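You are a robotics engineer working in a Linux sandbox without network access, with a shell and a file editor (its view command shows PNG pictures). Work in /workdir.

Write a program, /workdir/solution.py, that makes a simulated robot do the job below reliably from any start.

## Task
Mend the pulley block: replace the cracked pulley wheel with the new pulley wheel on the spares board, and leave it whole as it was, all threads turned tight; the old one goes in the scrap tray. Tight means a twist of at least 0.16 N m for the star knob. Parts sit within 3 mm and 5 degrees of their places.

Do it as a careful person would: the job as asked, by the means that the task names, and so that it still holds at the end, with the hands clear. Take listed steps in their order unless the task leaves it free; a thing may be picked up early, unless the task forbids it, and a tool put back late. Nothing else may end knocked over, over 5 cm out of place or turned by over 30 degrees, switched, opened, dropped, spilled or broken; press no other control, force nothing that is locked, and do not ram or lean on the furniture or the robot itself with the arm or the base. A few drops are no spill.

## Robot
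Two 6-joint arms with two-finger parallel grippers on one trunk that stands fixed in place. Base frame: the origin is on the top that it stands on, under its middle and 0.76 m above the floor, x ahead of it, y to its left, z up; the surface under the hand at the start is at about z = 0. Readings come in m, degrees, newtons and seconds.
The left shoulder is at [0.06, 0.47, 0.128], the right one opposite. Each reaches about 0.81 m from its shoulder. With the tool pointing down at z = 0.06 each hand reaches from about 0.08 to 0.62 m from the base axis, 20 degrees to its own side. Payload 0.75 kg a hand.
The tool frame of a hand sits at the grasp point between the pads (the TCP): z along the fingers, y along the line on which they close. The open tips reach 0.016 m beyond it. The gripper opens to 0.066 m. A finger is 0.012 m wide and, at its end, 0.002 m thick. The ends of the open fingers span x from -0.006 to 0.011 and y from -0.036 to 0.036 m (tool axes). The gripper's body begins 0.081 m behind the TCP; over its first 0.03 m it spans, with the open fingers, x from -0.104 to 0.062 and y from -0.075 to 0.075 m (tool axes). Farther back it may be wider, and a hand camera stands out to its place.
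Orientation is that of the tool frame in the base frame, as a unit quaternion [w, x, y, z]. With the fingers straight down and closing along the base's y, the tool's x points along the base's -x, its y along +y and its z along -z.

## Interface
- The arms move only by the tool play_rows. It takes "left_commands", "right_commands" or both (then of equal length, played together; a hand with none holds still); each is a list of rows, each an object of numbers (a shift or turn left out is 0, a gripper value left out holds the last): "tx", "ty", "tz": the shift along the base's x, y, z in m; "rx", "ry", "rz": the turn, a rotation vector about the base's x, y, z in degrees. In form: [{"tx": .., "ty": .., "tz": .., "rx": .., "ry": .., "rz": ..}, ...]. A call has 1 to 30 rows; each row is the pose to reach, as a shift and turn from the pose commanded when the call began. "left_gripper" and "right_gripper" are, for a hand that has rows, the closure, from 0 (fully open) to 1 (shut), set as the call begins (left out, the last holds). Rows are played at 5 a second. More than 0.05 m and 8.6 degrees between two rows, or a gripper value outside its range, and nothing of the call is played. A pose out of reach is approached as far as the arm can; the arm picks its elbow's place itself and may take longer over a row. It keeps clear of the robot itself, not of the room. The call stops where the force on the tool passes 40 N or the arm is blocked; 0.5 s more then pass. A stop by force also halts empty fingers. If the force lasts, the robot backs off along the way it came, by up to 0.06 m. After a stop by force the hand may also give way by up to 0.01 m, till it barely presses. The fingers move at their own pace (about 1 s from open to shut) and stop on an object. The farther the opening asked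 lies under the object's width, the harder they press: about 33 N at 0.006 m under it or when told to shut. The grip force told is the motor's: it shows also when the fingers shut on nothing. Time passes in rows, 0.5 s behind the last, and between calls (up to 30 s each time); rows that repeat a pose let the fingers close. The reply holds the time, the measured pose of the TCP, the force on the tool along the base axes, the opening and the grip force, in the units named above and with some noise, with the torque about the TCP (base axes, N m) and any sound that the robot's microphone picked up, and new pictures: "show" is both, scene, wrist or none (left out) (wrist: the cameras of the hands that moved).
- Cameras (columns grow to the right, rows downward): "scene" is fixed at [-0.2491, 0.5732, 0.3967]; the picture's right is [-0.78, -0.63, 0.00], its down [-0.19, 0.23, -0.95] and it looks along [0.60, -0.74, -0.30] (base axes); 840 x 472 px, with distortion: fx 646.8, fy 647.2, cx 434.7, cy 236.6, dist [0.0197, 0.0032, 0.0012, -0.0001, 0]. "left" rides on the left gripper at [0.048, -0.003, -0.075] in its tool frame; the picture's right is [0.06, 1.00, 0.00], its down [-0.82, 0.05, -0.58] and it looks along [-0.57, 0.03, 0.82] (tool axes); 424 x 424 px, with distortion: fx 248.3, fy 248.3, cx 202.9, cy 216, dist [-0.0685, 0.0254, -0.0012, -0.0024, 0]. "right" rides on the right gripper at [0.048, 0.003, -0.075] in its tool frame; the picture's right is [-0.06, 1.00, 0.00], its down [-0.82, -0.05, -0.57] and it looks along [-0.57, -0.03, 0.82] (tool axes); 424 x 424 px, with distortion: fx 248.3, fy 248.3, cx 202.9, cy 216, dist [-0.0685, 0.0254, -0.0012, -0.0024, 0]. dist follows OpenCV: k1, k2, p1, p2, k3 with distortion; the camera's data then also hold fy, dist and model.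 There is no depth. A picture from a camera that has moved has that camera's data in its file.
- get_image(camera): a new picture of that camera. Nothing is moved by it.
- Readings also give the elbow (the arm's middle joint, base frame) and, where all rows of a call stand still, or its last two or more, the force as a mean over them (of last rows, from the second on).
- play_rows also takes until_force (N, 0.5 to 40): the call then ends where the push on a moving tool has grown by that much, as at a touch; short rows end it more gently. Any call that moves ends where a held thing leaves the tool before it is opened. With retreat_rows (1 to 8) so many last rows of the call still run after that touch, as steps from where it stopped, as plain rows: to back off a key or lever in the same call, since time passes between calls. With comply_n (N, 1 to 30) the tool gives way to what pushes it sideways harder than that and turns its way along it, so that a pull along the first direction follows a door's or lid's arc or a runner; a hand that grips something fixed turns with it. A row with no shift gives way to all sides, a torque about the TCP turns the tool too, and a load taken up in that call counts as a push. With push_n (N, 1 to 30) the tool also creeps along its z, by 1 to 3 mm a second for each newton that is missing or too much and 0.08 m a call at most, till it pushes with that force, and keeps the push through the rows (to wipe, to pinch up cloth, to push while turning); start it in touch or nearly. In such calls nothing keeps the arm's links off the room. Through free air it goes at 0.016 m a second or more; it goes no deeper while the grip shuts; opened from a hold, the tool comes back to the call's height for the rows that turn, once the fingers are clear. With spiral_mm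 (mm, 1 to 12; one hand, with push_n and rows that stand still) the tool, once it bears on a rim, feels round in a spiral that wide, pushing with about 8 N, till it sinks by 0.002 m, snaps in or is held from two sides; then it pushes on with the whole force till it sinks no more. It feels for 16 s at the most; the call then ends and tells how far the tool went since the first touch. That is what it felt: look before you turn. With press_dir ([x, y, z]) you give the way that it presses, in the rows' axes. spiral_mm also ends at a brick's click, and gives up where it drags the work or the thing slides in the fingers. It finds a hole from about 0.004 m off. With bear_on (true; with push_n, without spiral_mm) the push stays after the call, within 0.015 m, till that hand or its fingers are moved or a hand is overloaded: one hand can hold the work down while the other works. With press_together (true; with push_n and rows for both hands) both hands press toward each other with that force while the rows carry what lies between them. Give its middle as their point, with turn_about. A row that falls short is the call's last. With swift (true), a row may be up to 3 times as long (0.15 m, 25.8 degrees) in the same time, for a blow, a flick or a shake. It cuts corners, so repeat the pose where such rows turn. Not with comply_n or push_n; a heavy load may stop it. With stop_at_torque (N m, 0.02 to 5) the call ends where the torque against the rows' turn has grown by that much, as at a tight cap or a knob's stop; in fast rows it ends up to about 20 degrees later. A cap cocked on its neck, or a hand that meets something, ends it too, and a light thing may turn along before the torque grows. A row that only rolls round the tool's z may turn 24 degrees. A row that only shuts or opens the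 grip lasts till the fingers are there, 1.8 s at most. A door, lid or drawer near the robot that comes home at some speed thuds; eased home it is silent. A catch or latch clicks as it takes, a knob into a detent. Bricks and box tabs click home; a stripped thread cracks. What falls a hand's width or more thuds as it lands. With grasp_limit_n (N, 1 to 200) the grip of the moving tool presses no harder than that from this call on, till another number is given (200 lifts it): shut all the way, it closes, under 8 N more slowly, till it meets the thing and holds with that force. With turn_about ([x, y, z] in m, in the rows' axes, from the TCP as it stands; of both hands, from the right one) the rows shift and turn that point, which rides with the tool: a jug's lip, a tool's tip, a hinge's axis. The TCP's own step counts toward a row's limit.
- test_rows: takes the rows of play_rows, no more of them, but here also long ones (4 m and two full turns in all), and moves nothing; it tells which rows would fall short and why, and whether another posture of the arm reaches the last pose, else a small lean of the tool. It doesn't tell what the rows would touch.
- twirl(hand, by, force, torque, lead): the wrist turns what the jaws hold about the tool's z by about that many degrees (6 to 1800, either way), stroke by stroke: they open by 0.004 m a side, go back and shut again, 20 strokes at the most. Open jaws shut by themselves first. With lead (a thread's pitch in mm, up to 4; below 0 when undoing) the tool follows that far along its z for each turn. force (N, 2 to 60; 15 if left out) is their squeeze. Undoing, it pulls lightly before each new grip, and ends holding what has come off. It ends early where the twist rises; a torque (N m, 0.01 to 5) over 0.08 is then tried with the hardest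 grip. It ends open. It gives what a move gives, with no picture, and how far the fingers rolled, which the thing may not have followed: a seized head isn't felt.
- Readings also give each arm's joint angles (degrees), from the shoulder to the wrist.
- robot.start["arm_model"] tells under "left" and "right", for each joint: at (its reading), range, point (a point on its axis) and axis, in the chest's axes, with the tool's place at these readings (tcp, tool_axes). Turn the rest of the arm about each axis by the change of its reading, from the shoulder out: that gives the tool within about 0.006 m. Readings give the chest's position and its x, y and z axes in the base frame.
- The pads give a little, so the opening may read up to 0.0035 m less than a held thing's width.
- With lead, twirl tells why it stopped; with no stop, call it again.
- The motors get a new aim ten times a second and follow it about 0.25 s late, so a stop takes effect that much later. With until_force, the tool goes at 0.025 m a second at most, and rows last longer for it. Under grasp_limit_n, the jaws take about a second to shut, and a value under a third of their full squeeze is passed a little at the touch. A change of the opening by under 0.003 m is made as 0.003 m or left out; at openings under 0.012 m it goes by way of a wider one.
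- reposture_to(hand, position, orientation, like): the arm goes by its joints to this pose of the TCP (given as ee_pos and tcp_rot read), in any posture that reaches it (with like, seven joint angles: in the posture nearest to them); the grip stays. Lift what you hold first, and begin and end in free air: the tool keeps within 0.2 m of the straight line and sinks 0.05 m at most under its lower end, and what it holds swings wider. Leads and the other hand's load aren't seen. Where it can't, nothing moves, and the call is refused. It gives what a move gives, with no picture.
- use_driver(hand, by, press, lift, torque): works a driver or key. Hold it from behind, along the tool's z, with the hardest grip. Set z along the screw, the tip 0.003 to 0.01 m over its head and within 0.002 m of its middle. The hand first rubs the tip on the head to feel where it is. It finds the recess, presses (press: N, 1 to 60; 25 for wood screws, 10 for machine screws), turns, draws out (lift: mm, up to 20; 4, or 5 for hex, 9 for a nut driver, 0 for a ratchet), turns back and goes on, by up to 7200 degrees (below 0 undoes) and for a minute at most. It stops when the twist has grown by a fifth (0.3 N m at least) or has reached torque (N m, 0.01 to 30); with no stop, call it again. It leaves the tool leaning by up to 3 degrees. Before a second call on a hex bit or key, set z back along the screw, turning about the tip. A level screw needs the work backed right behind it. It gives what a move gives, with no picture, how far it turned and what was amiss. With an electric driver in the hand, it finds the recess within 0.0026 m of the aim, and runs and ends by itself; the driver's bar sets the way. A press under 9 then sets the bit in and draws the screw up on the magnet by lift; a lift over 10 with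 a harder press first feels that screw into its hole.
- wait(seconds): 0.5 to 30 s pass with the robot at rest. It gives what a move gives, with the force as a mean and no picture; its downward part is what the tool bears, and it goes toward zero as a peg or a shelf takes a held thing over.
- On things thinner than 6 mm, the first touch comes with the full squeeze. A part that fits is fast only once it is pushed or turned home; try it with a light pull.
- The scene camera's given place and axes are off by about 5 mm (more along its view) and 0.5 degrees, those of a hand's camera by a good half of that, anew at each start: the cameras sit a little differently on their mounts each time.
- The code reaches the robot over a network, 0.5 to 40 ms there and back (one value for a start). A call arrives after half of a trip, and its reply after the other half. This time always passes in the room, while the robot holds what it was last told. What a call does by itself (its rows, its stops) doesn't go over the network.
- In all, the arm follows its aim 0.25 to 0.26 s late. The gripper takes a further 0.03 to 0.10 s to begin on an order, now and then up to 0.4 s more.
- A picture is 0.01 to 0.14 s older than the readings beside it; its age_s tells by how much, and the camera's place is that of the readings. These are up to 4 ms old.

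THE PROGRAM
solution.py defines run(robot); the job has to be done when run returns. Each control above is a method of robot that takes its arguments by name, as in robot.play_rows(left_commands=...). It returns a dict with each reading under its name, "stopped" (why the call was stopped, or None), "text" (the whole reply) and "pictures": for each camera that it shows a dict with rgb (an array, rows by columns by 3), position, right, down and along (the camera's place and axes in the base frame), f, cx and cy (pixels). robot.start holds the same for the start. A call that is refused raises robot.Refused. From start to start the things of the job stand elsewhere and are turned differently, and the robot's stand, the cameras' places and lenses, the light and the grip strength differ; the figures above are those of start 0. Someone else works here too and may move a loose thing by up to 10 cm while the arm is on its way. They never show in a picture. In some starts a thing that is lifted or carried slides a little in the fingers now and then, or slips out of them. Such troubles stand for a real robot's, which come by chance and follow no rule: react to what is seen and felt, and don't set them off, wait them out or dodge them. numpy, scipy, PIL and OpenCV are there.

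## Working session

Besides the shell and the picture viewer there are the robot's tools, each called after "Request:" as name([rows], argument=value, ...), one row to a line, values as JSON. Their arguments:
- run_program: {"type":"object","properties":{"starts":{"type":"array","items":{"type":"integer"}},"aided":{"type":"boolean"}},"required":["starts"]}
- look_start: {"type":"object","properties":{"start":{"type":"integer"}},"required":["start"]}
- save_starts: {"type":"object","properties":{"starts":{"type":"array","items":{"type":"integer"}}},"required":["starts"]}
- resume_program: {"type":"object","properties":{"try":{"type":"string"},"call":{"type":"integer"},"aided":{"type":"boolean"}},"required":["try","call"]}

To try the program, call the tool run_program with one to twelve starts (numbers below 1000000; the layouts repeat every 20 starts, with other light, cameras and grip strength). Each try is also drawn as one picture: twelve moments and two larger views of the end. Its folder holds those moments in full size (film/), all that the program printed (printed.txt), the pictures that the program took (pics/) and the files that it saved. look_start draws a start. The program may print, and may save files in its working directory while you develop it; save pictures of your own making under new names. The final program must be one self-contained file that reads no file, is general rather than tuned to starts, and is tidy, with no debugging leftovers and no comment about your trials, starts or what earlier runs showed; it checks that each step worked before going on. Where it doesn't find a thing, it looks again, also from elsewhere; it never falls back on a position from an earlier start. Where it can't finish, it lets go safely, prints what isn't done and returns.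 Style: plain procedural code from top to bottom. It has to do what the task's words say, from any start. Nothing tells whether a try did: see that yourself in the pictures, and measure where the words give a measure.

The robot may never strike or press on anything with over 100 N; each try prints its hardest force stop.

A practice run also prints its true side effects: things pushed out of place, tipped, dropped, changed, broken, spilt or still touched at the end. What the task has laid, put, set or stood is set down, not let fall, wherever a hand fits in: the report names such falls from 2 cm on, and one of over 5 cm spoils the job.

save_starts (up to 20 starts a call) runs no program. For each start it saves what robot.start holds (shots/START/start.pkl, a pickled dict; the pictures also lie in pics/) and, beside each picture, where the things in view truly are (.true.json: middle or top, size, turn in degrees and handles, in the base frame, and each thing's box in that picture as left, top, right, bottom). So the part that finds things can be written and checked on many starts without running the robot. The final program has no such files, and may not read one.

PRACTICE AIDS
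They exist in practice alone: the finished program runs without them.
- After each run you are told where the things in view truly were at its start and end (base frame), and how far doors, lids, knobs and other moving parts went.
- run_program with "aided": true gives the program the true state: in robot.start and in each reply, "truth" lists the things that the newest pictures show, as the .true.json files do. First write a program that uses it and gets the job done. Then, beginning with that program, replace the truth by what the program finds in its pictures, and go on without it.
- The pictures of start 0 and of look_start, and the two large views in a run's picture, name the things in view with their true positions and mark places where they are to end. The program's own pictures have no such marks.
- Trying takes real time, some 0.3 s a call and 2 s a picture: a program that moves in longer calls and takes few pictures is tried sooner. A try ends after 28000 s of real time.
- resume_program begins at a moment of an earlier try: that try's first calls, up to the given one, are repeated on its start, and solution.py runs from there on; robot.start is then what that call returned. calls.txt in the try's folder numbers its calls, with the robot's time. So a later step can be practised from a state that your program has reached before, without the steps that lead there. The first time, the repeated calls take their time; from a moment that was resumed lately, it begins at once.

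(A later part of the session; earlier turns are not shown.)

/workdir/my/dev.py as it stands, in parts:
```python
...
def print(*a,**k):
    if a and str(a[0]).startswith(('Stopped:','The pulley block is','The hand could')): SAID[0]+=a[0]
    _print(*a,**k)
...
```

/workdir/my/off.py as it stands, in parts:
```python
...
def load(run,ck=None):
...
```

```bash
cd /workdir; cat src/e_parts.py src/f_bench.py
```

```text
# ---------------------------------------------------------------- the parts and how they are found

def knob_outline():
    out = ring(1.0, 0.0, count=60)
    angle = 6 * np.arctan2(out[:, 1], out[:, 0])[:, None]
    radius = 0.0182 - 0.00173 * np.cos(angle)
    along = np.cross(UP, out) * radius + out * 0.0104 * np.sin(angle)
    along /= np.linalg.norm(along, axis=1)[:, None]
    return np.r_[edges(out * radius + 0.0235 * UP, along, np.cross(along, UP), 0.0135), edge_ring(0.00405, 0.0255, 16)]


def kind_of(name, outline, face, tint, width, height, half=0.0, period=0, pad=0.003, step=0.0015):
    """face: points on the top. tint: their least and most green and blue to red, with the bench's as 1.
    half: how much farther it reaches along x than across. period: the turn after which it looks the same
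    (0 if round). pad: where it lies along the tool's x when held. step: the grid on which it is sought."""
    body = box(half + width / 2, width / 2, 0, height) if half else cylinder(width / 2 + MM, 0, height)
    return types.SimpleNamespace(name=name, outline=outline, face=face, tint=np.array(tint), width=width,
                                 height=height, half=half, period=period, pad=pad, step=step, body=body)


GREY, GOLD, RED, TAN = (0.9, 1.7, 1.18, 2.8), (0.6, 1.15, 0, 0.66), (0, 0.62, 0, 1), (0.8, 1.25, 0.5, 1.2)
WHEEL_OUTLINE = np.r_[edge_ring(0.029, 0.0201, 40, foot=0.002), edge_ring(0.011, 0.021, 20), edge_ring(0.0083, 0.021, 16)]
KNOB = kind_of("star knob", knob_outline(), ring(0.011, 0.025, count=8), RED, 0.0392, 0.0255, period=60, pad=0)
WASHER = kind_of("washer", np.r_[edge_ring(0.0119, 0.0083, 28, foot=0.0006), edge_ring(0.012, 0.0083, 16),
                                 edge_ring(0.0055, 0.0083, 16)], ring(0.0087, 0.008, count=8), GREY, 0.0238, 0.008)
SPACER = kind_of("spacer", np.r_[edge_ring(0.0099, 0.0086, 32, foot=0.0003), edge_ring(0.0058, 0.0087, 20)],
                 ring(0.0078, 0.009, count=8), GOLD, 0.0199, 0.009)
PLATE = kind_of("cover plate", np.r_[edge_box(0.0803, 0.0172, 0.008, 0.005, 0.002), edge_ring(0.0057, 0.008, 16, STUD_X),
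                                     edge_ring(0.0057, 0.008, 16, -STUD_X)],
                ring(1.0, 1.0, count=8) * [0.04, 0.011, 0.008], GREY, 0.0348, 0.008, 0.063, 180, step=0.002)
OLD_WHEEL = kind_of("cracked wheel", np.r_[WHEEL_OUTLINE, edge_ring(0.029, 0.0201, 20)], ring(0.024, 0.02, count=8), TAN,
                    0.0572, 0.02)
NEW_WHEEL = kind_of("new wheel", np.r_[WHEEL_OUTLINE, edge_ring(0.01265, 0.021, 20), edge_ring(0.0055, 0.021, 12)],
                    ring(0.024, 0.02, count=8), GREY, 0.0572, 0.02)
TRAY = kind_of("scrap tray", edge_box(0.065, 0.065, 0.032, 0.007, 0.012, foot=0.01), ring(0.055, 0.004, count=12), GOLD,
               0.13, 0.032, period=90, step=0.004)
BASE = kind_of("pulley block", BASE_OUTLINE, box(0.093, 0.015, BASE_TOP, BASE_TOP), GREY, 0.09, BASE_TOP, 0.07, 180,
               step=0.003)
TRAY_FLOOR = 0.004


def new_thing(kind, seat=None, at=None):
    """seat: its place on the block. at: its place off the block."""
    thing = types.SimpleNamespace(kind=kind, seat=seat, at=at, fitted=at is None, hold=None, fell=False)
    S.things.append(thing)
    return thing


def place_of(thing):
    return S.block @ thing.seat if thing.fitted else thing.at


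def tint_of(rgb):
    return (rgb[..., 1:] + 3) / (rgb[..., :1] + 3)


def has_tint(kind, rgb):
    tint = tint_of(rgb) / tint_of(S.bench)
    return ((tint >= kind.tint[::2]) & (tint <= kind.tint[1::2])).all(-1)


def studs_above(z):
    return [apply(S.block, cylinder(0.0052, z, STUD_TOP, x)) for x in (STUD_X, -STUD_X)]


def view_for(thing, pic, at):
    """The picture prepared for a search, with the fingers, what they hold and a stud through the thing masked.
    Of the tray, whose rim has many edges, only the yellow shape is kept."""
    top = at[2, 3] + thing.kind.height
    bodies = [] if thing is S.held else held_body(pic)
    if BASE_TOP < at[2, 3] and top < STUD_TOP:
        bodies += studs_above(top)
    image = colours(pic)
    if thing.kind is TRAY:
        image = np.clip(tint_of(smooth(pic)) / tint_of(S.bench), 0.4, 0.9)[..., 1:].astype(np.float32) * 200
    return pic, image, hidden(pic, bodies)


def likeness(kind, view, places, rot, step):
    """How well the picture's edges agree with the kind's outline at each place, from 0 to 1."""
    pic, image, mask = view
    camera, outline = camera_of(pic), kind.outline[::1 + len(kind.outline) // 70]
    points = facing(outline, (camera[:3, 3] - places) @ rot)
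    inner, outer = [project(pic, apply(inv(camera), places[:, None] + (points + side * outline[:, 6:9]) @ rot.T))
                    for side in (-0.6 * step, 0.6 * step)]
    clear = (sample(mask, inner, fill=1) == 0) & (sample(mask, outer, fill=1) == 0)
    change = np.linalg.norm(sample(image, outer) - sample(image, inner), axis=-1)
    return (change / (change + 25) * clear).sum(1) / np.maximum(clear.sum(1), 0.6 * len(outline))


def scan(kind, view, around, reach, turns, step):
    """The poses on a level grid round a given one where the picture looks most like the kind."""
    pic, _, mask = view
    rgb, from_base = smooth(pic), inv(camera_of(pic))
    line = np.arange(-int(reach / step), int(reach / step) + 1) * step
    middle, top = kind.height / 2 * UP, kind.height * UP
    middles = apply(around, middle) + np.stack(np.meshgrid(line, line, [0]), -1).reshape(-1, 3)
    found = []
    for rot in turns:
        grid = middles - rot @ middle
        pixels = project(pic, apply(from_base, grid[:, None] + kind.face @ rot.T))
        clear = sample(mask, pixels, fill=1) == 0
        places = grid[(has_tint(kind, sample(rgb, pixels)) & clear).sum(1) >= np.maximum(2, 0.6 * clear.sum(1))]
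        if len(places):
            score = likeness(kind, view, places, rot, step)
            found += [(score[i], pose(rot, places[i])) for i in np.argsort(-score)[:60]]
    peaks = []
    for _, at in sorted(found, key=lambda item: -item[0]):
        if len(peaks) < 4 and all(norm(apply(at, top) - apply(other, top)) > 1.5 * step for other in peaks):
            peaks.append(at)
    return peaks


def turns_of(kind, around, swing, tilts=(0,)):
    """The orientations in which to try a kind: turned either way by up to swing, and tilted."""
    stride = np.degrees(1.6 * kind.step / (kind.half + kind.width / 2))
    count = int(np.ceil(min(swing, kind.period / 2) / stride))
    leans = [np.radians(angle) * axis for angle in tilts for axis in ring(1.0, 0.0, count=12 if angle else 1)]
    return [around[:3, :3] @ turn(lean) @ yaw(k * stride) for lean in leans for k in range(-count, count + 1)]


def refine(kind, view, guess, rise, lean, reaches):
    """Fits a kind near a guess, whose height (mm) and tilt (degrees) may be that far off."""
    return fit_outline(view, kind.outline, guess, [3, 3, rise, lean, lean, 6 if kind.period else 0.01], reaches)


def is_another(thing, at, eye):
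    """Whether what shows at a pose lies in line with a like part, or a loose one, whose place is known."""
    ray = apply(at, thing.kind.height * UP) - eye
    others = [other for other in S.things if other is not thing and other is not S.held and other.kind is not TRAY]
    tops = [apply(place_of(other), other.kind.height * UP) for other in others
            if other.kind is thing.kind or not other.fitted]
    return thing.kind is not TRAY and any(norm(np.cross(top - eye, ray)) < 0.005 * norm(ray) for top in tops)


def find(thing, pic, around, reach, swing=12, step=None, least=0.66, rises=(0,), tilts=(0,)):
    """The pose of a thing within reach of a given one, or None if the picture doesn't show it."""
    kind, eye = thing.kind, camera_of(pic)[:3, 3]
    view = view_for(thing, pic, around)
    fits = []
    for rise, lean in itertools.product(rises, tilts):
        turns = turns_of(kind, around, swing, (lean,))
        for at in scan(kind, view, shifted(around, rise * UP), reach, turns, step or kind.step):
            fits.append(refine(kind, view, at, 0.5, 10 if lean else 0.3, (4, 3, 2, 2)))
    fits = [fit for fit in fits if thing is S.held or not is_another(thing, fit.at, eye)]
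    best = max(fits, key=lambda fit: fit.good, default=None)
    if best and best.share < 0.8 and kind is not TRAY:
        ray, level = eye - best.at[:3, 3], best
        for lift in np.array([0, 0.1, 0.2, -0.15]) * kind.width:
            raised = shifted(level.at, ray * lift / ray[2])
            for at in scan(kind, view, raised, 0.08 * kind.width, turns_of(kind, raised, 0, (0, 7, 14, 21)), 0.8 * kind.step):
                fit = refine(kind, view, at, 4, 6, (3, 2, 2))
                if fit.good > max(best.good, 1.2 * level.good + 3) and fit.share > 0.75 and fit.at[2, 3] > -0.002:
                    best = fit
    least = min(least, 0.55) if kind is TRAY else least
    return best.at if best and best.share > least and best.good > 0.3 * len(kind.outline) else None


def in_tray(at, within):
    return S.tray is not None and np.abs(apply(inv(S.tray.at), at[:3, 3])[:2]).max() < within


def look_closely(thing, around):
    if thing.kind is not TRAY and in_tray(around, 0.06) and tilt(around) < 3:
        around = at_height(around, TRAY_FLOOR)
    head = bearing(around) if thing.kind is PLATE else bearing(S.block)
    head = bearing(S.block) + wrapped(head - bearing(S.block), 180)
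    if beyond_verge(around):
        pic = look_at(around[:3, 3], bearing(S.verge), 0.21, 8)
    else:
        pic = look_at(around[:3, 3], head, 0.2 if thing.kind.half or thing.kind is TRAY else 0.15)
    return find(thing, pic, around, 0.02, 30 if thing.kind is KNOB else 12)


def search(thing, near, rises=(0, 0.01), rolled=False):
    """Seeks a thing from high up, first round a given point and then all over the bench.
    rises: the heights at which it may lie near that point. rolled: whether it may stand on edge."""
    spots = [(0.3, y) for y in (-0.6, -0.45, -0.3, -0.15, 0, 0.12)] + [(0.14, -0.3), (0.14, -0.15)]
    first = (min(near[0], 0.33), near[1])
    views = [(first, head, rises) for head in (90, 20, 150)]
    views += [(spot, 90, (0, 0.01)) for spot in sorted(spots, key=lambda spot: norm(np.subtract(spot, first)))]
    for spot, head, heights in views:
        around = pose(None, np.r_[spot, 0])
        S.pics.append(look_at(around[:3, 3], head, 0.25))
        tilts = (0, 90) if rolled else (0,)
        rough = find(thing, S.pics[-1], around, 0.2, 180, 1.6 * thing.kind.step, 0.4, heights, tilts)
        if rough is None or rough[0, 3] > 0.47:
            continue
        at = inspect(thing, rough[:3, 3]) if rolled else None
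        at = look_closely(thing, rough) if at is None else at
        if at is not None:
            return at
    raise Trouble("the %s was not found" % thing.kind.name)


def locate(thing):
    """Finds a loose thing where it was last seen, or wherever it has got to."""
    at = look_closely(thing, thing.at)
    thing.at = search(thing, thing.at[:3, 3]) if at is None else at


def agree_on(kind, views, near):
    """The pose of a round part near a point on which most of the views agree, or None."""
    middle, found = kind.height / 2 * UP, []
    for view, rise, tilts in itertools.product(views, (0.005, 0.035), ((0,), (18, 36), (52, 66), (80, 92))):
        lean = 1.0 if tilts[0] else 0.03
        for at in scan(kind, view, pose(None, near + rise * UP), 0.09, turns_of(kind, pose(), 0, tilts), 0.0022):
            fit = refine(kind, view, at, 5, 10 * lean, (5, 4, 3, 2))
            ray = camera_of(view[0])[:3, 3] - apply(fit.at, middle)
            heights = np.arange(middle[2], 0.09, MM) - apply(fit.at, middle)[2]
            places = fit.at[:3, 3] + np.outer(heights, ray / ray[2])
            alike = np.mean([likeness(kind, other, places, fit.at[:3, :3], 0.002) for other in views], axis=0)
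            score = alike.max() + fit.good / len(kind.outline) / 2
            found.append((score, lean, pose(fit.at[:3, :3], places[alike.argmax()])))
    best, most = None, 0.55
    for _, lean, at in sorted(found, key=lambda item: -item[0])[:24]:
        for view in views:
            fit = refine(kind, view, at, 2, 4 * lean, (4, 3, 2))
            at = fit.at if fit.share > 0.5 else at
        shares = sorted(refine(kind, view, at, 0.5, 2, (3, 2, 2)).good / len(kind.outline) for view in views)
        score = np.mean(shares[1:]) + (0.04 if tilt(at) < 3 else 0)
        if score > most:
            best, most = at, score
    return best


def inspect(part, near):
    """Looks for a round part from four sides, since one picture tells neither how high nor how steeply it lies.
    The hand stays on the robot's side of it, and high up unless a small part lies near the block."""
    near = near * [1, 1, 0]
    likes = [other for other in S.things if other.kind is part.kind and other is not part]
    bodies = studs_above(0.05) + [apply(place_of(other), part.kind.body) for other in likes]
    height = 0.17 if part.kind.width < 0.03 and from_axis(near, S.block, STUD_X) < 0.13 else 0.23
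    heads = np.linspace(max(-80, outward(near) - 110), 85, 4)
    pics = [look_at(near + 0.02 * UP, head, height, 14) for head in heads]
    return agree_on(part.kind, [(pic, colours(pic), hidden(pic, bodies)) for pic in pics], near)


def track_block(pic, spread):
    """Follows small moves of the block, which stands loose on the bench."""
    reaches = (10, 7, 5, 3, 2) if spread > 2 else (4, 3, 2)
    fit = fit_block(pic, S.block, [spread, spread, 0.5, 0.2, 0.2, spread / 2], reaches)
    if fit.share > 0.75 and fit.good > (55 if spread > 2 else 20):
        set_block(fit.at)
        return True
    return False


def sight_block():
    """Measures the block's place anew, and seeks it if it has been moved."""
    for along, swing, height in ((-0.05, 0, 0.16), (-0.04, 0, 0.22), (0, 40, 0.24), (0.02, -50, 0.2)) * 2:
        pic = look_at(apply(S.block, [along, 0, 0]), bearing(S.block) + swing, height)
        if track_block(pic, 8):
            return pic
        view = pic, colours(pic), hidden(pic, held_body(pic))
        for guess in scan(BASE, view, S.block, 0.12, turns_of(BASE, S.block, 30), BASE.step):
            fit = fit_block_freely(pic, guess)
            if fit and fit.share > 0.75:
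                set_block(fit.at)
                break
    raise Trouble("the pulley block was lost from sight")


def cracked_side(pics):
    """The stud whose wheel is the pale, worn one: its rim shows on both sides of the cover plate."""
    shades = []
    for x in (-STUD_X, STUD_X):
        rim = apply(S.block, [[x + a, y, 0.041] for a in (-0.008, 0, 0.008) for y in (-0.024, 0.024)])
        seen = []
        for pic in pics:
            pixels = project(pic, apply(inv(camera_of(pic)), rim[:, None]))
            seen += list(has_tint(OLD_WHEEL, sample(smooth(pic), pixels))[sample(hidden(pic), pixels, fill=1) == 0])
        shades.append(np.mean(seen))
    if abs(shades[0] - shades[1]) < 0.15:
        raise Trouble("the cracked wheel could not be told from the sound one")
    return -STUD_X if shades[0] > shades[1] else STUD_X


# ---------------------------------------------------------------- room on the bench

CELL = 0.005
CELLS = np.stack(np.meshgrid(np.arange(-0.1, 0.6, CELL), np.arange(-0.7, 0.2, CELL), [0], indexing="ij"), -1)[:, :, 0]


def bench_seen(pic):
    """The colour of each cell of the bench in a picture, and which cells it shows."""
    points = apply(inv(camera_of(pic)), CELLS)
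    pixels = project(pic, points)
    shown = (sample(hidden(pic), pixels, fill=1) == 0) & (points[..., 2] > 0.6 * np.linalg.norm(points, axis=-1))
    return sample(smooth(pic), pixels), shown


def learn_bench_colour(pics):
    band = np.abs(from_axis(CELLS, S.block, BASE.half) - 0.09) < 0.02
    S.bench = np.median(np.concatenate([rgb[shown & band] for rgb, shown in map(bench_seen, pics)]), axis=0)


def map_bench(pics):
    """How far each cell lies from anything that is not bare bench, the block aside."""
    votes = np.zeros(CELLS.shape[:2], int)
    for rgb, shown in map(bench_seen, pics):
        alike = (np.abs(np.log(tint_of(rgb) / tint_of(S.bench))) < [0.07, 0.1]).all(-1)
        votes += shown * np.where(alike & (rgb[..., 0] > 0.3 * S.bench[0]), 3, -2)
    bare = (votes > 0) | (from_axis(CELLS, S.block, BASE.half) < 0.085)
    bare = cv2.medianBlur(bare.astype(np.uint8), 5)
    bare[[0, -1]] = 0
    bare[:, [0, -1]] = 0
    S.room = cv2.distanceTransform(bare, cv2.DIST_L2, 5) * CELL


def from_thing(points, kind, at):
    """Level distance of points from a thing's edge; for the tray, from its wall."""
    if kind is TRAY:
        return np.abs(np.abs(apply(inv(at), points)[..., :2]).max(-1) - 0.063) - 0.003
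    return from_axis(points, at, kind.half) - kind.width / 2


def clearance(points, but):
    """Level distance of points from the base and from all things but one, as far as these reach higher."""
    base = np.maximum(np.abs(apply(inv(S.block), points)[..., :2]) - BASE_HALF, 0)
    gaps = [(np.linalg.norm(base, axis=-1), BASE_TOP)]
    for thing in S.things:
        for at in (thing.at, place_of(thing) if thing.fitted else None):
            if thing is not but and at is not None:
                gaps.append((from_thing(points, thing.kind, at), at[2, 3] + thing.kind.height))
    return np.min([np.where(points[..., 2] < top, apart, 1.0) for apart, top in gaps], axis=0)


def free_spot(part):
    """A place near the block where a part can lie and be taken again, well away from other things."""
    kind, axis = part.kind, S.block[:3, 0]
    reach = np.linalg.norm(CELLS[..., :2] - S.points[0, :2], axis=-1)
    apart, room = np.inf, np.inf
    for along in np.linspace(-kind.half, kind.half, 5 if kind.half else 1):
        points = CELLS + along * axis
        apart = np.minimum(apart, clearance(points, part))
        room = np.minimum(room, sample(S.room, (points - CELLS[0, 0])[..., 1::-1] / CELL, fill=0))
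    allowed = (room > kind.width / 2 + 0.012) & (from_axis(CELLS, S.block, 0.08) > 0.095)
    allowed &= (reach > 0.21) & (reach < 0.52) & (np.linalg.norm(CELLS, axis=-1) > 0.15)
    allowed &= apart > kind.width / 2 + 0.014
    cost = from_axis(CELLS, S.block, 0.03) + 2 * np.maximum(0.08 - room, 0) + np.maximum(CELLS[..., 0] - 0.28, 0)
    cost += 12 * np.maximum(kind.width / 2 + 0.025 - apart, 0) + 2 * np.maximum(-0.35 - CELLS[..., 1], 0)
    cost += np.maximum(0.25 - reach, 0)
    if not allowed.any():
        raise Trouble("there is no room on the bench for the %s" % kind.name)
    return upright(CELLS[allowed][cost[allowed].argmin()], bearing(S.block))
```

```bash
cd /workdir; cat src/g_handle.py
```

```text
# ---------------------------------------------------------------- taking and putting

MISSES = np.array([[0, 0], [0, 0], [0, 0], [1, 0], [-1, 0], [0, 1], [0, -1]]) * 1.2 * MM  # aims at a stud, try by try


def grasp_pose(part, at, head, lean=0.0):
    """The hand's pose with the part between the pads and the fingertips just over what it lies on."""
    rot = pointing_down(head, lean)
    middle = apply(at, part.kind.height / 2 * UP)
    tips = max(at[2, 3], 0) + (0.002 if part.kind.height > 0.01 else 0.001) + 0.005 * abs(rot[2, 0])
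    depth = (middle[2] - tips) / -rot[2, 2]
    return pose(rot, middle - rot @ [part.kind.pad, 0, TIP - depth])


def finger_room(part, at, head):
    """How far the open fingers stay from other things round a part that lies at that pose."""
    fingers = [[0, side * (part.kind.width / 2 + out), up] for side in (1, -1)
               for out, up in ((0.006, 0.003), (0.014, 0.026))]
    return clearance(apply(upright(at[:3, 3], head), fingers), part).min()


def square_to(kind, at, head):
    """The heading nearest to the given one at which the pads meet a part's sides."""
    return head + wrapped(bearing(at) - head, kind.period) if kind.period else head


def choose_grasp(part, head, lean):
    """The heading and lean nearest to the wanted ones that the arm reaches, with room for the fingers."""
    at, stride = place_of(part), part.kind.period or 30
    heads = [square_to(part.kind, at, head) + k * stride for k in (0, 1, -1, 2, -2, 3, -3) if abs(k * stride) <= 180]
    for lean in (lean, 0, 10, 20, 30):
        poses = [(head, grasp_pose(part, at, head, lean)) for head in heads]
        fit = [head for head, grasp in poses if reachable(grasp) and reachable(at_height(grasp, CARRY))]
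        if fit:
            return max(fit, key=lambda head: part.fitted or min(0.015, finger_room(part, at, head))), lean
    raise Trouble("the %s lies out of reach" % part.kind.name)


def on_block(at):
    return (np.abs(apply(inv(S.block), at[:3, 3])[:2]) < BASE_HALF).all()


def grips(part):
    return -0.0055 < opening() - part.kind.width < 0.003


def hold(part, at):
    """Notes that the part, which was at that pose, is now in the hand."""
    facing_hand = heading(hand()[:3, 1] @ at[:3, :3]) - 90
    at = at @ pose(yaw(facing_hand - (wrapped(facing_hand, part.kind.period) if part.kind.period else 0)))
    part.hold = inv(hand()) @ at
    part.hold[1, 3] = -(part.hold[:3, :3] @ (part.kind.height / 2 * UP))[1]
    S.held, part.fitted, part.at = part, False, at


def check_hold(part):
    """Measures how the part sits in the fingers. Returns the picture."""
    pic = look()
    at = find(part, pic, hand() @ part.hold, 0.008, 6, least=0.6)
    if at is not None:
        part.hold = inv(hand()) @ at
    return pic


def wiggle_to(z):
    """Presses or pulls toward a height, circling a little wherever the part catches on the stud."""
    way = np.sign(z - hand()[2, 3])
    for radius in (0, 0.0012, 0.0022):
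        if radius:
            middle = at_height(aimed(), hand()[2, 3])
            offsets = list(ring(radius, 0, count=6)) * 2 + [np.zeros(3)]
            move(*[shifted(middle, side + way * 0.0005 * (k - 3) * UP) for k, side in enumerate(offsets)], free=False)
        short = creep(z)
        if way > 0 and short > 0.004 and not held_back():
            creep(z + short)
        if short < 0.003 if way < 0 else not held_back() and hand()[2, 3] > z - 0.008:
            return True
    return False


def try_to_take(part, head, lean):
    kind = part.kind
    at = place_of(part)
    target = grasp_pose(part, at, head, lean)
    over = shifted(target, (kind.height + 0.003) * UP)
    grip(kind.width + (0.007 if part.fitted and kind is WASHER else 0.015))
    travel(drawn_in(at_height(over, max(over[2, 3] + 0.004, STUD_TOP + TIP + 0.004 if on_block(at) else 0))))
    measure_drag()
    pic = look()
    if part.fitted:
        if not track_block(pic, 1):
            return False
        at = place_of(part)
    else:
        at = find(part, pic, at, 0.01, least=0.58)
        if at is None:
            return False
        part.at = at
    target = grasp_pose(part, at, square_to(kind, at, head), lean)
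    if not part.fitted and on_block(at):
        move(at_height(target, aimed()[2, 3]))
        if not feel_down(target[2, 3] + kind.height):
            return False
    settle(shifted(target, (kind.height + 0.003) * UP))
    if creep(target[2, 3], 0.002) < kind.height / 2:
        grip(0)
        if grips(part):
            clear = STUD_TOP + 0.012 - at[2, 3] if on_block(at) else 0.016
            hold(part, at)
            if wiggle_to(hand()[2, 3] + clear):
                return True
            raise Trouble("the %s is stuck" % kind.name)
        grip(kind.width + 0.014)
    creep(over[2, 3], 0.004)
    return False


def stroke(start, way, head, press=0.0):
    """Brings the shut fingertips down to a point, or that far beyond it, and draws them along a way."""
    ways = [pointing_down(head)] + [pointing_down(outward(start), lean) for lean in (0, 10, 20, 30)]
    target = first_reachable(pose(rot, start - rot @ [0.004, 0, TIP]) for rot in ways)
    grip(0)
    travel(at_height(target, STUD_TOP + TIP + 0.01))
    if feel_down(target[2, 3]):
        creep(target[2, 3] - press)
        move(shifted(target, way - press * UP), step=0.002, free=False)
    creep(aimed()[2, 3] + 0.025, 0.004)


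def sweep_base(side):
    """Pushes off whatever leans on one long side of the base, starting between the wheels."""
    stroke(apply(S.block, [0, 0, BASE_TOP + 0.002]), side * 0.06 * S.block[:3, 1], bearing(S.block))


def leans_on_base(part):
    """Whether the plate has one long edge on the base and the other lower down."""
    x, y, z = apply(inv(S.block), part.at[:3, 3])
    return part.kind is PLATE and abs(part.at[2, 1]) > 0.2 and abs(x) < 0.08 and abs(y) < 0.07 and z < 0.03


def drag_clear(part):
    """Draws a part that lies too close to something into the open, with the fingertips on its top."""
    at = part.at
    way = max(ring(0.035, 0, count=12), key=lambda way: finger_room(part, shifted(at, way), bearing(at)))
    top = apply(at, [0 if part.kind.half else 0.01, 0, part.kind.height])
    stroke(top, way - at[2, 3] * UP, bearing(S.block) + wrapped(bearing(at) - bearing(S.block), 180), 0.004)
    part.at = upright(at[:3, 3] * [1, 1, 0] + way / 2, bearing(at))


def take(part, head=None, lean=0.0):
    """Takes a part off its stud or from where it lies. Beyond the verge, the hand leans back toward the block."""
    for attempt in range(7):
        if part.fitted:
            sight_block()
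        else:
            locate(part)
        swing, beyond = (0, 0, 35, -35, 0, 70, -70)[attempt], beyond_verge(place_of(part))
        if beyond:
            way = choose_grasp(part, bearing(S.verge) + 180 + swing / 4, max(-10 - 800 * beyond, -32))
        else:
            way = choose_grasp(part, (bearing(S.block) if head is None else head) + swing, lean)
        if not part.fitted and leans_on_base(part) and attempt % 3 < 2:
            sweep_base(np.sign(apply(inv(S.block), part.at[:3, 3])[1]))
        elif not on_block(place_of(part)) and finger_room(part, part.at, way[0]) < 0.004 and attempt % 3 < 2:
            drag_clear(part)
        elif try_to_take(part, *way):
            return doubt_lag(0.3)
    raise Trouble("the %s could not be gripped" % part.kind.name)


def let_go(part):
    part.at, part.fell, S.held = hand() @ part.hold, False, None
    grip(opening() + 0.009)
    creep(hand()[2, 3] + part.kind.height + 0.004, 0.004)
    doubt_lag(0.3)


def release():
    """Opens the fingers and lifts the hand clear of the block."""
    grip(max(opening() + 0.012, KNOB.width + 0.016))
    travel(at_height(aimed(), max(aimed()[2, 3], CARRY + 0.01)))


def lower(part, target, floor):
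    """Lowers a held part onto a surface at that height and lets go, unless it meets something higher."""
    tips = [[x, side * (opening() / 2 + 0.002), TIP] for x in (-0.001, 0.009) for side in (1, -1)]
    lowest = np.r_[apply(target @ part.hold, part.kind.body), apply(target, tips)][:, 2].min()
    z = target[2, 3] + floor - lowest
    travel(at_height(target, z + 0.014))
    if creep(z, 0.002) > 0.006:
        creep(z + 0.03, 0.004)
        return False
    let_go(part)
    return True


def laying_pose(part, spot):
    """The hand's pose that puts the held part on a spot, as flat as a lean of 25 degrees allows."""
    fingers = inv(part.hold)[:3, 2]
    lean = np.degrees(np.arctan2(fingers[0], -fingers[2]))
    rest = turn([0, np.radians(lean - np.clip(lean, -25, 25)), 0])
    targets = [spot @ pose(yaw(head) @ rest) @ inv(part.hold) for head in (0, 180)]
    return max(targets, key=reachable)


def park(part):
    """Sets the held part down on the bench."""
    for _ in range(3):
        spot = free_spot(part)
        travel(at_height(laying_pose(part, spot), 0.06))
        check_hold(part)
        if lower(part, laying_pose(part, spot), 0):
            part.at = upright(part.at[:3, 3] * [1, 1, 0], bearing(part.at))
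            return locate(part)
        S.room = np.minimum(S.room, from_axis(CELLS, spot, part.kind.half)).astype(np.float32)
    raise Trouble("the %s could not be set down" % part.kind.name)


def lay_flat(part):
    """Grips a round part that leans steeply or stands on edge, and tips it onto the bench."""
    kind, uphill = part.kind, heading(-part.at[:3, 2])
    middle = apply(part.at, kind.height / 2 * UP)
    ways = [pointing_down(uphill + back, lean * side) for lean in (20, 0) for back, side in ((0, 1), (180, -1))]
    target = first_reachable(pose(rot, middle - rot @ [0.004, 0, TIP - kind.height / 2]) for rot in ways)
    grip(kind.width + 0.015)
    travel(at_height(target, CARRY))
    feel_down(target[2, 3])
    grip(0)
    if not grips(part):
        return release()
    hold(part, part.at)
    park(part)


def held_squarely(part):
    x, _, z = part.hold[:3, 3]
    on_pad = abs(x - part.kind.pad) < (0.0012 if part.kind is KNOB else 0.004)
    deep = -0.005 < z - TIP < min(0.007, part.kind.height - 0.0035)
    askew = 3 if part.kind is KNOB else 15 if part.kind is NEW_WHEEL else 7
    return tilt(part.hold) > 180 - askew and on_pad and deep


def take_squarely(part, head=None, lean=0.0):
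    """Takes a part, and takes it anew from the flat bench if it sits askew in the fingers."""
    take(part, head, lean)
    for _ in range(3):
        check_hold(part)
        if held_squarely(part):
            return
        park(part)
        take(part)


def take_anew(part):
    park(part)
    sight_block()
    take_squarely(part)


def line_up(part, head, attempt):
    """Brings the held part over its stud, as the pictures show both. Returns the hand's pose just over the tip."""
    def over_stud(height):
        spot = apply(S.block, np.r_[part.seat[:2, 3] + MISSES[attempt], STUD_TOP + height])
        return upright(spot, bearing(S.block) + head) @ inv(part.hold)

    if attempt == 2:
        take_anew(part)
    for round_ in range(3):
        travel(over_stud(0.012))
        pic = check_hold(part)
        if round_ < 2 and not held_squarely(part):
            take_anew(part)
        elif track_block(pic, 1) or round_:
            break
        else:
            sight_block()
    return over_stud(0.004)


def fit_on(part):
    """Slides the held part down its stud, or the plate down both, and lets go of it on its seat."""
    seat = part.seat[2, 3]
    stages = [foot for foot in (STUD_TOP - 0.006, STUD_SHOULDER - 0.006) if foot > seat]
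    for attempt in range(len(MISSES)):
        target = line_up(part, 0, attempt)
        settle(target)
        lead = target[2, 3] - STUD_TOP - 0.004
        if all(wiggle_to(foot + lead) for foot in stages):
            wiggle_to(seat - 0.0012 + lead)
            check_hold(part)
            if (hand() @ part.hold)[2, 3] < seat + 0.003:
                let_go(part)
                part.fitted, part.at = True, None
                return
        wiggle_to(target[2, 3] + 0.006)
    raise Trouble("the %s did not go onto its stud" % part.kind.name)


def over_tray(height, lean):
    """The hand's pose over the tray's nearer half."""
    head = outward(S.tray.at[:3, 3])
    return pose(pointing_down(head, lean), S.tray.at[:3, 3] * [1, 1, 0] - 0.015 * yaw(head)[:, 0] + height * UP)


def lean_for_tray():
    return next((lean for lean in range(0, 45, 5) if reachable(over_tray(CARRY, lean))), 45)


def scrap(part):
    """Lays the held wheel in the tray."""
    for attempt in range(4):
        travel(over_tray(CARRY, lean_for_tray()))
        at = find(S.tray, check_hold(part), S.tray.at, 0.02)
        if at is not None:
            S.tray.at = at
        elif attempt % 2 == 0:
            locate(S.tray)
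            continue
        target = over_tray(0.03, lean_for_tray())
        target = shifted(target, (target[:3, 3] - (target @ part.hold)[:3, 3]) * [1, 1, 0])
        if lower(part, target, TRAY_FLOOR):
            part.at = pose(None, part.at[:3, 3] * [1, 1, 0] + TRAY_FLOOR * UP)
            return
    raise Trouble("the cracked wheel could not be set down in the tray")
```

```bash
cd /workdir; cat src/h_knob.py src/z_run.py; ls runs | tail -8; tail -30 runs/030_start17/printed.txt | cut -c1-220
```

```text
# ---------------------------------------------------------------- the knobs

ROLL = 150  # each stroke rolls the wrist from this angle on one side to the same on the other
TIGHT = 0.25  # twist to which a knob is tightened, N m


def grip_knob(knob, roll):
    """Grips a knob that is on its thread by two lobes, with the wrist rolled to about that angle."""
    for attempt in range(4):
        at = place_of(knob)
        grip(KNOB.width + 0.016)
        if norm(gap(shifted(at, TIP * UP), aimed())[:3]) > 0.008:
            travel(grasp_pose(knob, shifted(at, 0.03 * UP), outward(at[:3, 3]) - roll))
            measure_drag()
        else:
            spin(S.goal[5] - roll, rate=23)
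        seen = find(knob, look(), at, 0.007, 30)
        if seen is not None:
            S.block = shifted(S.block, (seen[:3, 3] - at[:3, 3]) * [1, 1, 0])
            higher = np.clip(seen[2, 3] - at[2, 3], -MM, MM)
            knob.seat = upright(knob.seat[:3, 3] + higher * UP, bearing(seen) - bearing(S.block))
            head = square_to(KNOB, seen, outward(seen[:3, 3]) - roll + 15 * np.sign(roll))
            settle(grasp_pose(knob, place_of(knob), head), 0.6 * MM)
            grip(0)
            if grips(knob):
                return
            grip(KNOB.width + 0.016)
        travel(at_height(aimed(), CARRY + 0.01))
        sight_block()
    raise Trouble("the star knob could not be gripped")


def turn_knob(knob, degrees, rate, **options):
    """Turns the gripped knob anticlockwise and follows its thread. Returns how far it went."""
    before = S.q[5]
    spin(degrees, PITCH * degrees / 360, rate, free=False, **options)
    done = before - S.q[5]
    knob.seat = shifted(knob.seat, PITCH * done / 360 * UP) @ pose(yaw(done))
    return done


def comes_off():
    """Pulls lightly at the gripped knob, and eases off again if the thread holds it."""
    start, z = aimed()[2, 3], hand()[2, 3]
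    for pull in (0.004, 0.006, 0.008, 0.01, 0.013):
        creep(z + pull, 0.002)
        if held_back():
            break
        if hand()[2, 3] > z + 0.0035:
            return True
    creep(start, 0.002)
    return False


def unscrew(knob):
    """Turns a knob off its stud and keeps it in the hand."""
    sight_block()
    for stroke in range(16):
        grip_knob(knob, ROLL)
        if stroke == 0:
            turn_knob(knob, 30, 5)
        turn_knob(knob, S.goal[5] + ROLL, 20)
        at = inv(hand()) @ place_of(knob)
        if knob.seat[2, 3] > STUD_TOP - 0.004 and comes_off():
            hold(knob, hand() @ at)
            creep(hand()[2, 3] + 0.012, 0.003)
            return doubt_lag(0.3)
    raise Trouble("the star knob did not come off")


def start_thread(knob):
    """Sets the held knob on the stud's tip and turns it until the thread holds it."""
    for attempt in range(len(MISSES)):
        stud = apply(S.block, knob.seat[:3, 3])
        target = line_up(knob, outward(stud) + ROLL + 15 - bearing(S.block), attempt)
        measure_drag()
        settle(target, 0.4 * MM)
        lead = target[2, 3] - STUD_TOP - 0.004
        creep(lead + STUD_TOP - 0.003, 0.001)
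        spin(S.goal[5] - ROLL - 15, -PITCH, 10, free=False, stop_at_torque=0.15)
        if S.stopped:
            spin(S.goal[5] + ROLL + 15, PITCH, 10, free=False)
        at = inv(S.block) @ hand() @ knob.hold
        if not comes_off():
            knob.seat = upright(np.r_[knob.seat[:2, 3], at[2, 3]], bearing(at))
            knob.fitted, knob.at, S.held = True, None, None
            return
        creep(target[2, 3] + 0.008, 0.003)
    raise Trouble("the star knob did not find its thread")


def twist_felt():
    return float(S.reply["right_moment"] @ -hand()[:3, 2])


def screw_home(knob):
    """Turns a knob that is on its thread down to the washer and tightens it."""
    idle = []
    for _ in range(14):
        grip_knob(knob, -ROLL)
        near = knob.seat[2, 3] < KNOB_FOOT + 0.003
        turn_knob(knob, S.goal[5] - ROLL, 7 if near else 15, stop_at_torque=0.12)
        if not S.stopped:
            idle.append(twist_felt())
            continue
        enough, count = TIGHT + np.median(idle or [0.08]), 0
        while S.goal[5] < ROLL + 15:
            turn_knob(knob, 0 if count else -1.5, 3)
            count = count + 1 if twist_felt() > enough else 0
            if count == 3:
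                return
    raise Trouble("the star knob did not get tight")


# ---------------------------------------------------------------- the job

HEIGHTS = np.arange(0, 0.08, 0.012)  # at which a dropped part may lie


def get_ready(robot):
    """Finds everything. Returns the parts above the cracked wheel from the top down, and both wheels."""
    start_up(robot)
    clear_left_arm()
    find_block()
    measure_friction()
    pics = survey_block()
    learn_bench_colour(pics)
    side = cracked_side(pics)
    seats = [(KNOB, side, KNOB_FOOT), (KNOB, -side, KNOB_FOOT), (WASHER, side, 0.058), (WASHER, -side, 0.058),
             (PLATE, 0, 0.05), (SPACER, side, 0.041), (OLD_WHEEL, side, 0.021),
             (SPACER, -side, 0.041), (NEW_WHEEL, -side, 0.021)]
    *stack, old = [new_thing(kind, pose(None, [x, 0, z])) for kind, x, z in seats][:7]
    S.tray = new_thing(TRAY, None, shifted(S.block, [0, 0.23, 0]))
    S.tray.at = search(S.tray, S.tray.at[:3, 3])
    pics.append(look_at(np.array([0.14, min(S.block[1, 3] - 0.08, -0.18), 0]), 90, 0.25))
    new = new_thing(NEW_WHEEL, old.seat, shifted(S.block, [0.03, -0.27, 0]))
    new.at = search(new, new.at[:3, 3])
    S.verge = upright(new.at[:3, 3], heading(new.at[:3, 3] - S.block[:3, 3]))
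    map_bench(pics + S.pics)
    plate = stack[4]
    plate.at = free_spot(plate)  # the longest part has the first choice of room
    return stack, old, new


def take_off(part):
    if part.kind is KNOB and part.fitted:
        unscrew(part)
    else:
        take(part)
    park(part)


def throw_out(wheel):
    """Lays the cracked wheel in the tray, unless it has been laid there and is seen to lie there still."""
    for _ in range(4):
        locate(S.tray)
        if not wheel.fitted:
            locate(wheel)
            if in_tray(wheel.at, 0.045) and not wheel.fell:
                return
        take(wheel, bearing(S.block) if wheel.fitted else outward(wheel.at[:3, 3]), lean_for_tray())
        scrap(wheel)
    raise Trouble("the cracked wheel did not get into the tray")


def put_on(part):
    sight_block()
    if part.kind is NEW_WHEEL:
        take_squarely(part, heading(S.block[:3, 3] - place_of(part)[:3, 3]), -10)
    else:
        take_squarely(part)
    fit_on(part)


def screw_on(knob):
    """Screws a knob tight, and begins anew if it has stopped above its washer."""
    for _ in range(3):
        if knob.fitted:
            unscrew(knob)
        else:
            sight_block()
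            take_squarely(knob)
        start_thread(knob)
        screw_home(knob)
        release()
        if knob.seat[2, 3] < KNOB_FOOT + 0.003:
            return
    raise Trouble("the star knob does not go down to its washer")


def among_studs():
    """Whether the fingertips are down among the block's studs."""
    return on_block(hand()) and hand()[2, 3] < STUD_TOP + TIP


def put_down_blindly(part):
    """Lowers whatever the fingers hold over a free spot until it bears, and opens them."""
    part.at = free_spot(part)
    travel(pose(pointing_down(bearing(part.at)), part.at[:3, 3] + CARRY * UP))
    feel_down(TIP + 0.002)
    grip(JAW)


def seek_plate(plate):
    """If the dropped plate shows nowhere, it may stand on edge beside the wheels."""
    try:
        return search(plate, plate.at[:3, 3], HEIGHTS)
    except Trouble:
        sweep_base(1)
        sweep_base(-1)
        return search(plate, plate.at[:3, 3], HEIGHTS)


def seek_round(part):
    """Finds a dropped wheel, washer or spacer, and lays it flat if need be."""
    for _ in range(4):
        at = inspect(part, part.at[:3, 3])
        part.at = search(part, part.at[:3, 3], HEIGHTS, True) if at is None else at
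        if tilt(part.at) < 25:
            return part.at
        lay_flat(part)
    raise Trouble("the %s could not be laid flat" % part.kind.name)


def find_dropped(part):
    """Finds a part that has left the pads, wherever it has come to lie."""
    part.at, part.fell, S.held = hand() @ part.hold, True, None
    if not among_studs():
        grip(0)
        if opening() > 0.004:
            put_down_blindly(part)
    release()
    if part.kind is KNOB:
        part.at = search(part, part.at[:3, 3], HEIGHTS)
    else:
        part.at = seek_plate(part) if part.kind is PLATE else seek_round(part)
    seen = inv(S.block) @ part.at
    off = seen[:3, 3] - part.seat[:3, 3]
    if part.kind is KNOB and norm(off[:2]) < 0.004 and seen[2, 3] > KNOB_FOOT - 0.004:
        part.fitted, part.at, part.seat = True, None, upright(part.seat[:3, 3] + off[2] * UP, bearing(seen))
    elif part.kind is not KNOB and norm(off[:2]) < 0.01 and abs(off[2]) < 0.006:
        part.fitted, part.at = True, None


def insist(step, part):
    """Does a step, and does it anew if the part slips from the fingers on the way."""
    for _ in range(6):
        try:
            if S.held:
                find_dropped(part)
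            return step(part)
        except Slipped as slip:
            print("%s; looking for it." % str(slip).capitalize())
    raise Trouble("the %s keeps slipping" % part.kind.name)


def plan(stack, old, new):
    """The steps in their order. The last one makes sure that the cracked wheel still lies in the tray."""
    down = [(take_off, part) for part in stack]
    up = [(screw_on if part.kind is KNOB else put_on, part) for part in [new] + stack[::-1]]
    return down + [(throw_out, old)] + up + [(throw_out, old)]


def leave():
    """Sets down what the hand still holds, unless that sits on a stud, and goes clear."""
    part, S.held = S.held, None
    if part and not among_studs():
        put_down_blindly(part)
    release()
    travel(pose(pointing_down(40), [0.3, -0.25, 0.24]))


def run(robot):
    steps = []
    try:
        steps = plan(*get_ready(robot))
        while steps:
            insist(*steps[0])
            steps.pop(0)
        print("The pulley block is mended, and the cracked wheel lies in the scrap tray.")
    except (Trouble, robot.Refused) as trouble:
        undone = ["%s the %s" % (step.__name__.replace("_", " "), part.kind.name) for step, part in steps]
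        print("Stopped: %s. Not done: %s." % (trouble, ", ".join(undone) or "the whole job"))
    try:
        leave()
    except (Trouble, robot.Refused) as trouble:
        print("The hand could not go clear: %s." % trouble)
026_start112
026_start113
026_start114
027_start107
028_start9
029_start4
030_start17
031_start38
514 > find_dropped(new wheel)
 515 grip(0) -> None hand [-149.6   88.5  125.7] h-21 z[-8.9  6.3] q7 -25 gap 0.0 F[-4.0, -4.7, -2.3] M[0.11, -0.17, 0.03]
  516 grip(0.0552) -> None hand [-149.3   88.5  126. ] h-21 z[-8.8  6.3] q7 -25 gap 55.4 F[-3.9, -2.7, -1.6] M[0.11, -0.18, -0.01]
 517 release() -> None 75.2 75.2
 525 inspect(new wheel, [ 0.24 -0.3   0.1 ]) -> None [([0.316, -0.097, 0.031], -88.0, 0), ([0.131, -0.345, 0.029], 92.0, 90)]
 525 > search(new wheel, [ 0.24 -0.3   0.1 ], [0.   0.01 0.02 0.04 0.05 0.06 0.07], True)
  527 find(new wheel, pic, <[ 236.4 -299.5    0. ] y0 t0.0>, 0.2, 180, 0.0024, 0.4, [0.   0.01 0.02 0.04 0.05 0.06 0.07], [..]) -> <[ 303.8 -107.7   48. ] y-0 t0.0> 53 0.49 true-est [ 12.2  10.7 -27. ] yaw -88.0 tilt 0
  536 inspect(new wheel, [ 0.3  -0.11  0.05]) -> None [([0.316, -0.097, 0.031], -88.0, 0)]
  538 find(new wheel, pic, <[ 303.8 -107.7   48. ] y-0 t0.0>, 0.02, 12) -> None 26 0.29
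  540 find(new wheel, pic, <[ 236.4 -299.5    0. ] y0 t0.0>, 0.2, 180, 0.0024, 0.4, [0.   0.01 0.02 0.04 0.05 0.06 0.07], [..]) -> None 42 0.39
  542 find(new wheel, pic, <[ 236.4 -299.5    0. ] y0 t0.0>, 0.2, 180, 0.0024, 0.4, [0.   0.01 0.02 0.04 0.05 0.06 0.07], [..]) -> <[ 311.6 -115.9   60. ] y-0 t0.0> 49 0.47 true-est [  4.4  18.9 -39. ] yaw -88.0 tilt 0
  551 inspect(new wheel, [ 0.31 -0.12  0.06]) -> None [([0.316, -0.097, 0.031], -88.0, 0)]
  553 find(new wheel, pic, <[ 311.6 -115.9   60. ] y-0 t0.0>, 0.02, 12) -> None 43 0.40
  555 find(new wheel, pic, <[ 300. -300.    0.] y0 t0.0>, 0.2, 180, 0.0024, 0.4, [..], [..]) -> <[ 114.9 -340.5   20.7] y2 t87.5> 70 0.65 true-est [ 6.2 -5.1  7.9] yaw 92.0 tilt 90
    562 STOPPED stopped in row 6 (right hand): the force on the tool passed its limit at 40 N (the readings are from after the stop); the commanded pose is now the measured one
    562 TEXT right hand out of reach, approached as far as the arm can: row 5 (row 5: joint 1 at its end (1 is at the shoulder); short by 0.005 m and 3.0 degrees)
    563 TEXT right hand out of reach, approached as far as the arm can: row 3 (row 3: joint 1 at its end (1 is at the shoulder); short by 0.019 m and 7.0 degrees)
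    564 TEXT right hand out of reach, approached as far as the arm can: row 2 (row 2: joint 1 at its end (1 is at the shoulder); short by 0.01 m and 3.0 degrees)
Stopped: the arm is blocked. Not done: put on the new wheel.
 565 grip(0.0674) -> None hand [-270.7  280.8  228.6] h-33 z[12.   0.3] q7 61 gap 65.5 F[-2.0, 0.1, 4.5] M[-0.03, -0.28, -0.08]
566 release() -> None 75.2 75.2
 567 STOPPED stopped in row 16 (right hand): the arm was blocked; the commanded pose is now the measured one
 568 TEXT right hand out of reach, approached as far as the arm can: row 1 (row 1: joint 1 at its end (1 is at the shoulder); short by 0.009 m and 2.0 degrees)
 569 TEXT right hand out of reach, approached as far as the arm can: row 1 (row 1: joint 1 at its end (1 is at the shoulder); short by 0.009 m and 2.0 degrees)
The hand could not go clear: the arm is blocked.
                                                                                                                                                                                                                            
done Stopped: the arm is blocked. Not done: put on the new wheel.The hand could not go clear: the arm is blocked.
calls 569 real 123 sim 1390.9
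```

```bash
cd /workdir; ls runs/030_start17 runs/030_start17/film; grep -n -E "^ *(55[4-9]|56[0-9])" runs/030_start17/calls.txt | cut -c1-300; python3 -c "
import pickle
d=pickle.load(open('shots/0/start.pkl','rb'))
m=d['arm_model']['right']
for k in m: print(k,m[k])
"
```

```text
runs/030_start17:
calls.txt
ck_514.pkl
film
film.png
log.pkl
pics
printed.txt
solution.py

runs/030_start17/film:
00_0s.png
01_40s.png
02_94s.png
03_136s.png
04_219s.png
05_307s.png
06_479s.png
07_665s.png
08_850s.png
09_1002s.png
10_1220s.png
11_1391s.png
554:554 1359.8 s play_rows
555:555 1360.6 s play_rows
556:556 1368.5 s play_rows
557:557 1369.2 s play_rows
558:558 1372.2 s play_rows
559:559 1372.9 s play_rows
560:560 1375.8 s play_rows
561:561 1376.5 s play_rows
562:562 1378.7 s play_rows
563:563 1379.8 s play_rows
564:564 1380.8 s play_rows
565:565 1382.1 s play_rows
566:566 1383.0 s play_rows
567:567 1389.4 s play_rows
568:568 1390.1 s play_rows
569:569 1390.9 s play_rows
at [40.05, 5.16, 0.0, 83.71, 0.09, 91.7, 39.93]
range [[-175.0, 175.0], [-104.0, 70.0], [0.0, 0.0], [2.0, 178.0], [-175.0, 175.0], [-105.0, 126.0], [-175.0, 175.0]]
point [[0.06, -0.47, -0.048], [0.06, -0.47, 0.0], [0.06, -0.47, 0.0], [0.126, -0.4145, 0.2935], [0.2791, -0.2858, 0.2974], [0.3556, -0.2215, 0.2994], [0.3547, -0.222, 0.1947]]
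axis [[0.0, 0.0, 1.0], [-0.6435, 0.7655, 0.0], [0.0, 0.0, 0.0], [-0.6435, 0.7655, 0.0], [0.7653, 0.6433, 0.0198], [-0.6435, 0.7655, 0.0015], [-0.0086, -0.0052, -1.0]]
slides [False, False, False, False, False, False, False]
tcp [0.354, -0.2225, 0.0997]
tool_axes [[-1.0, -0.0013, 0.0078], [-0.0014, 1.0, -0.0052], [-0.0078, -0.0052, -1.0]]
```

View /workdir/runs/030_start17/film/11_1391s.png

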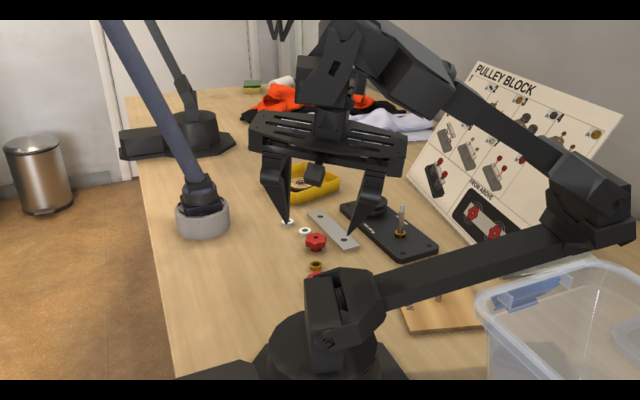

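```bash
cd /workdir; python3 -c "
import pickle
L=pickle.load(open('runs/030_start17/log.pkl','rb'))
print(type(L), len(L))
for e in L[-12:]:
    if isinstance(e,dict):
        print({k:(v if not hasattr(v,'shape') else v.round(3).tolist()) for k,v in e.items() if k in ('call','right_ee_pos','right_joint angles','stopped','right_elbow')})
    else: print(type(e), str(e)[:300])
"
```

```text
<class 'tuple'> 2
{'stopped': None, 'right_ee_pos': [0.2474, -0.3061, 0.1244], 'right_joint angles': [46.6, -9.4, 0.0, 121.9, -6.9, 78.9, -25.4], 'right_elbow': [0.067, -0.4632, 0.434]}
<class 'list'> [(515, 'play_rows', {'right_commands': [{}, {}, {}], 'right_gripper': 1.0}, {'stopped': None, 'text': "time_s: 1221.0\nleft_ee_pos: [0.3003, 0.4207, 0.2872]\nleft_tcp_rot: [-0.005, 0.001, 1.0, -0.003]\nleft_ft_force: [-0.3, -0.3, 0.3]\nleft_mean force: [-0.27, -0.01, -0.3]\nleft_moment: [-0.01, 0.02
```

```bash
cd /workdir; python3 -c "
import pickle
L=pickle.load(open('runs/030_start17/log.pkl','rb'))[1]
for c,n,a,r in L[-16:]:
    print(c,len(a.get('right_commands',[])),r['right_ee_pos'],r['right_joint angles'],r['right_ft_force'],(r['stopped'] or '')[:50])
"
```

```text
554 14 [0.3072, -0.335, 0.2475] [32.0, -14.5, 0.0, 102.0, -4.7, 92.9, -57.7] [8.2, 6.0, 2.8] 
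555 1 [0.307, -0.3355, 0.2474] [31.9, -14.5, 0.0, 102.0, -4.7, 92.9, -57.7] [8.9, 5.7, 1.9] 
556 29 [0.049, -0.2648, 0.2311] [104.4, -21.9, 0.0, 113.1, -11.8, 100.8, 146.9] [3.5, -6.1, -5.7] 
557 1 [0.0489, -0.2647, 0.2313] [104.4, -21.9, 0.0, 113.1, -11.8, 100.8, 146.9] [2.8, -6.6, -5.6] 
558 12 [0.0173, -0.3317, 0.2326] [128.1, -37.2, 0.0, 123.4, -15.4, 102.4, 127.3] [-3.3, 7.7, 3.8] 
559 1 [0.0174, -0.3318, 0.2325] [128.1, -37.2, 0.0, 123.4, -15.4, 102.4, 127.3] [-3.8, 7.4, 3.3] 
560 12 [0.0423, -0.402, 0.2321] [158.5, -58.1, 0.0, 131.6, -17.9, 112.3, 112.3] [-3.3, 4.8, 5.2] 
561 1 [0.0423, -0.4021, 0.2319] [158.5, -58.1, 0.0, 131.7, -17.9, 112.3, 112.3] [-4.1, 3.8, 4.8] 
562 12 [0.0716, -0.4157, 0.2312] [168.1, -67.2, 0.0, 133.1, -18.5, 118.9, 107.9] [-0.7, -0.1, 1.2] stopped in row 6 (right hand): the force on the to
563 10 [0.0784, -0.4185, 0.2308] [169.5, -69.4, 0.0, 133.1, -18.2, 120.3, 110.0] [-1.5, 18.3, 6.0] 
564 10 [0.0698, -0.4229, 0.228] [172.9, -71.2, 0.0, 133.2, -15.8, 118.3, 107.0] [-2.3, -0.5, 5.3] 
565 3 [0.0694, -0.4227, 0.2278] [174.1, -71.2, 0.0, 133.2, -15.8, 118.4, 106.5] [-2.0, 0.1, 4.5] 
566 2 [0.0688, -0.4231, 0.2276] [173.7, -71.2, 0.0, 133.2, -15.6, 118.1, 106.2] [0.1, -1.1, 1.0] 
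567 16 [0.0792, -0.4191, 0.2284] [176.6, -75.3, 0.0, 133.2, -17.3, 119.5, 110.6] [1.6, 1.8, 1.6] stopped in row 16 (right hand): the arm was blocke
568 16 [0.0793, -0.419, 0.2285] [176.1, -75.3, 0.0, 133.2, -17.4, 119.4, 110.1] [-0.8, 1.7, -0.3] 
569 16 [0.0793, -0.419, 0.2285] [176.1, -75.3, 0.0, 133.2, -17.4, 119.4, 110.1] [-0.6, -0.3, -1.1] 
```

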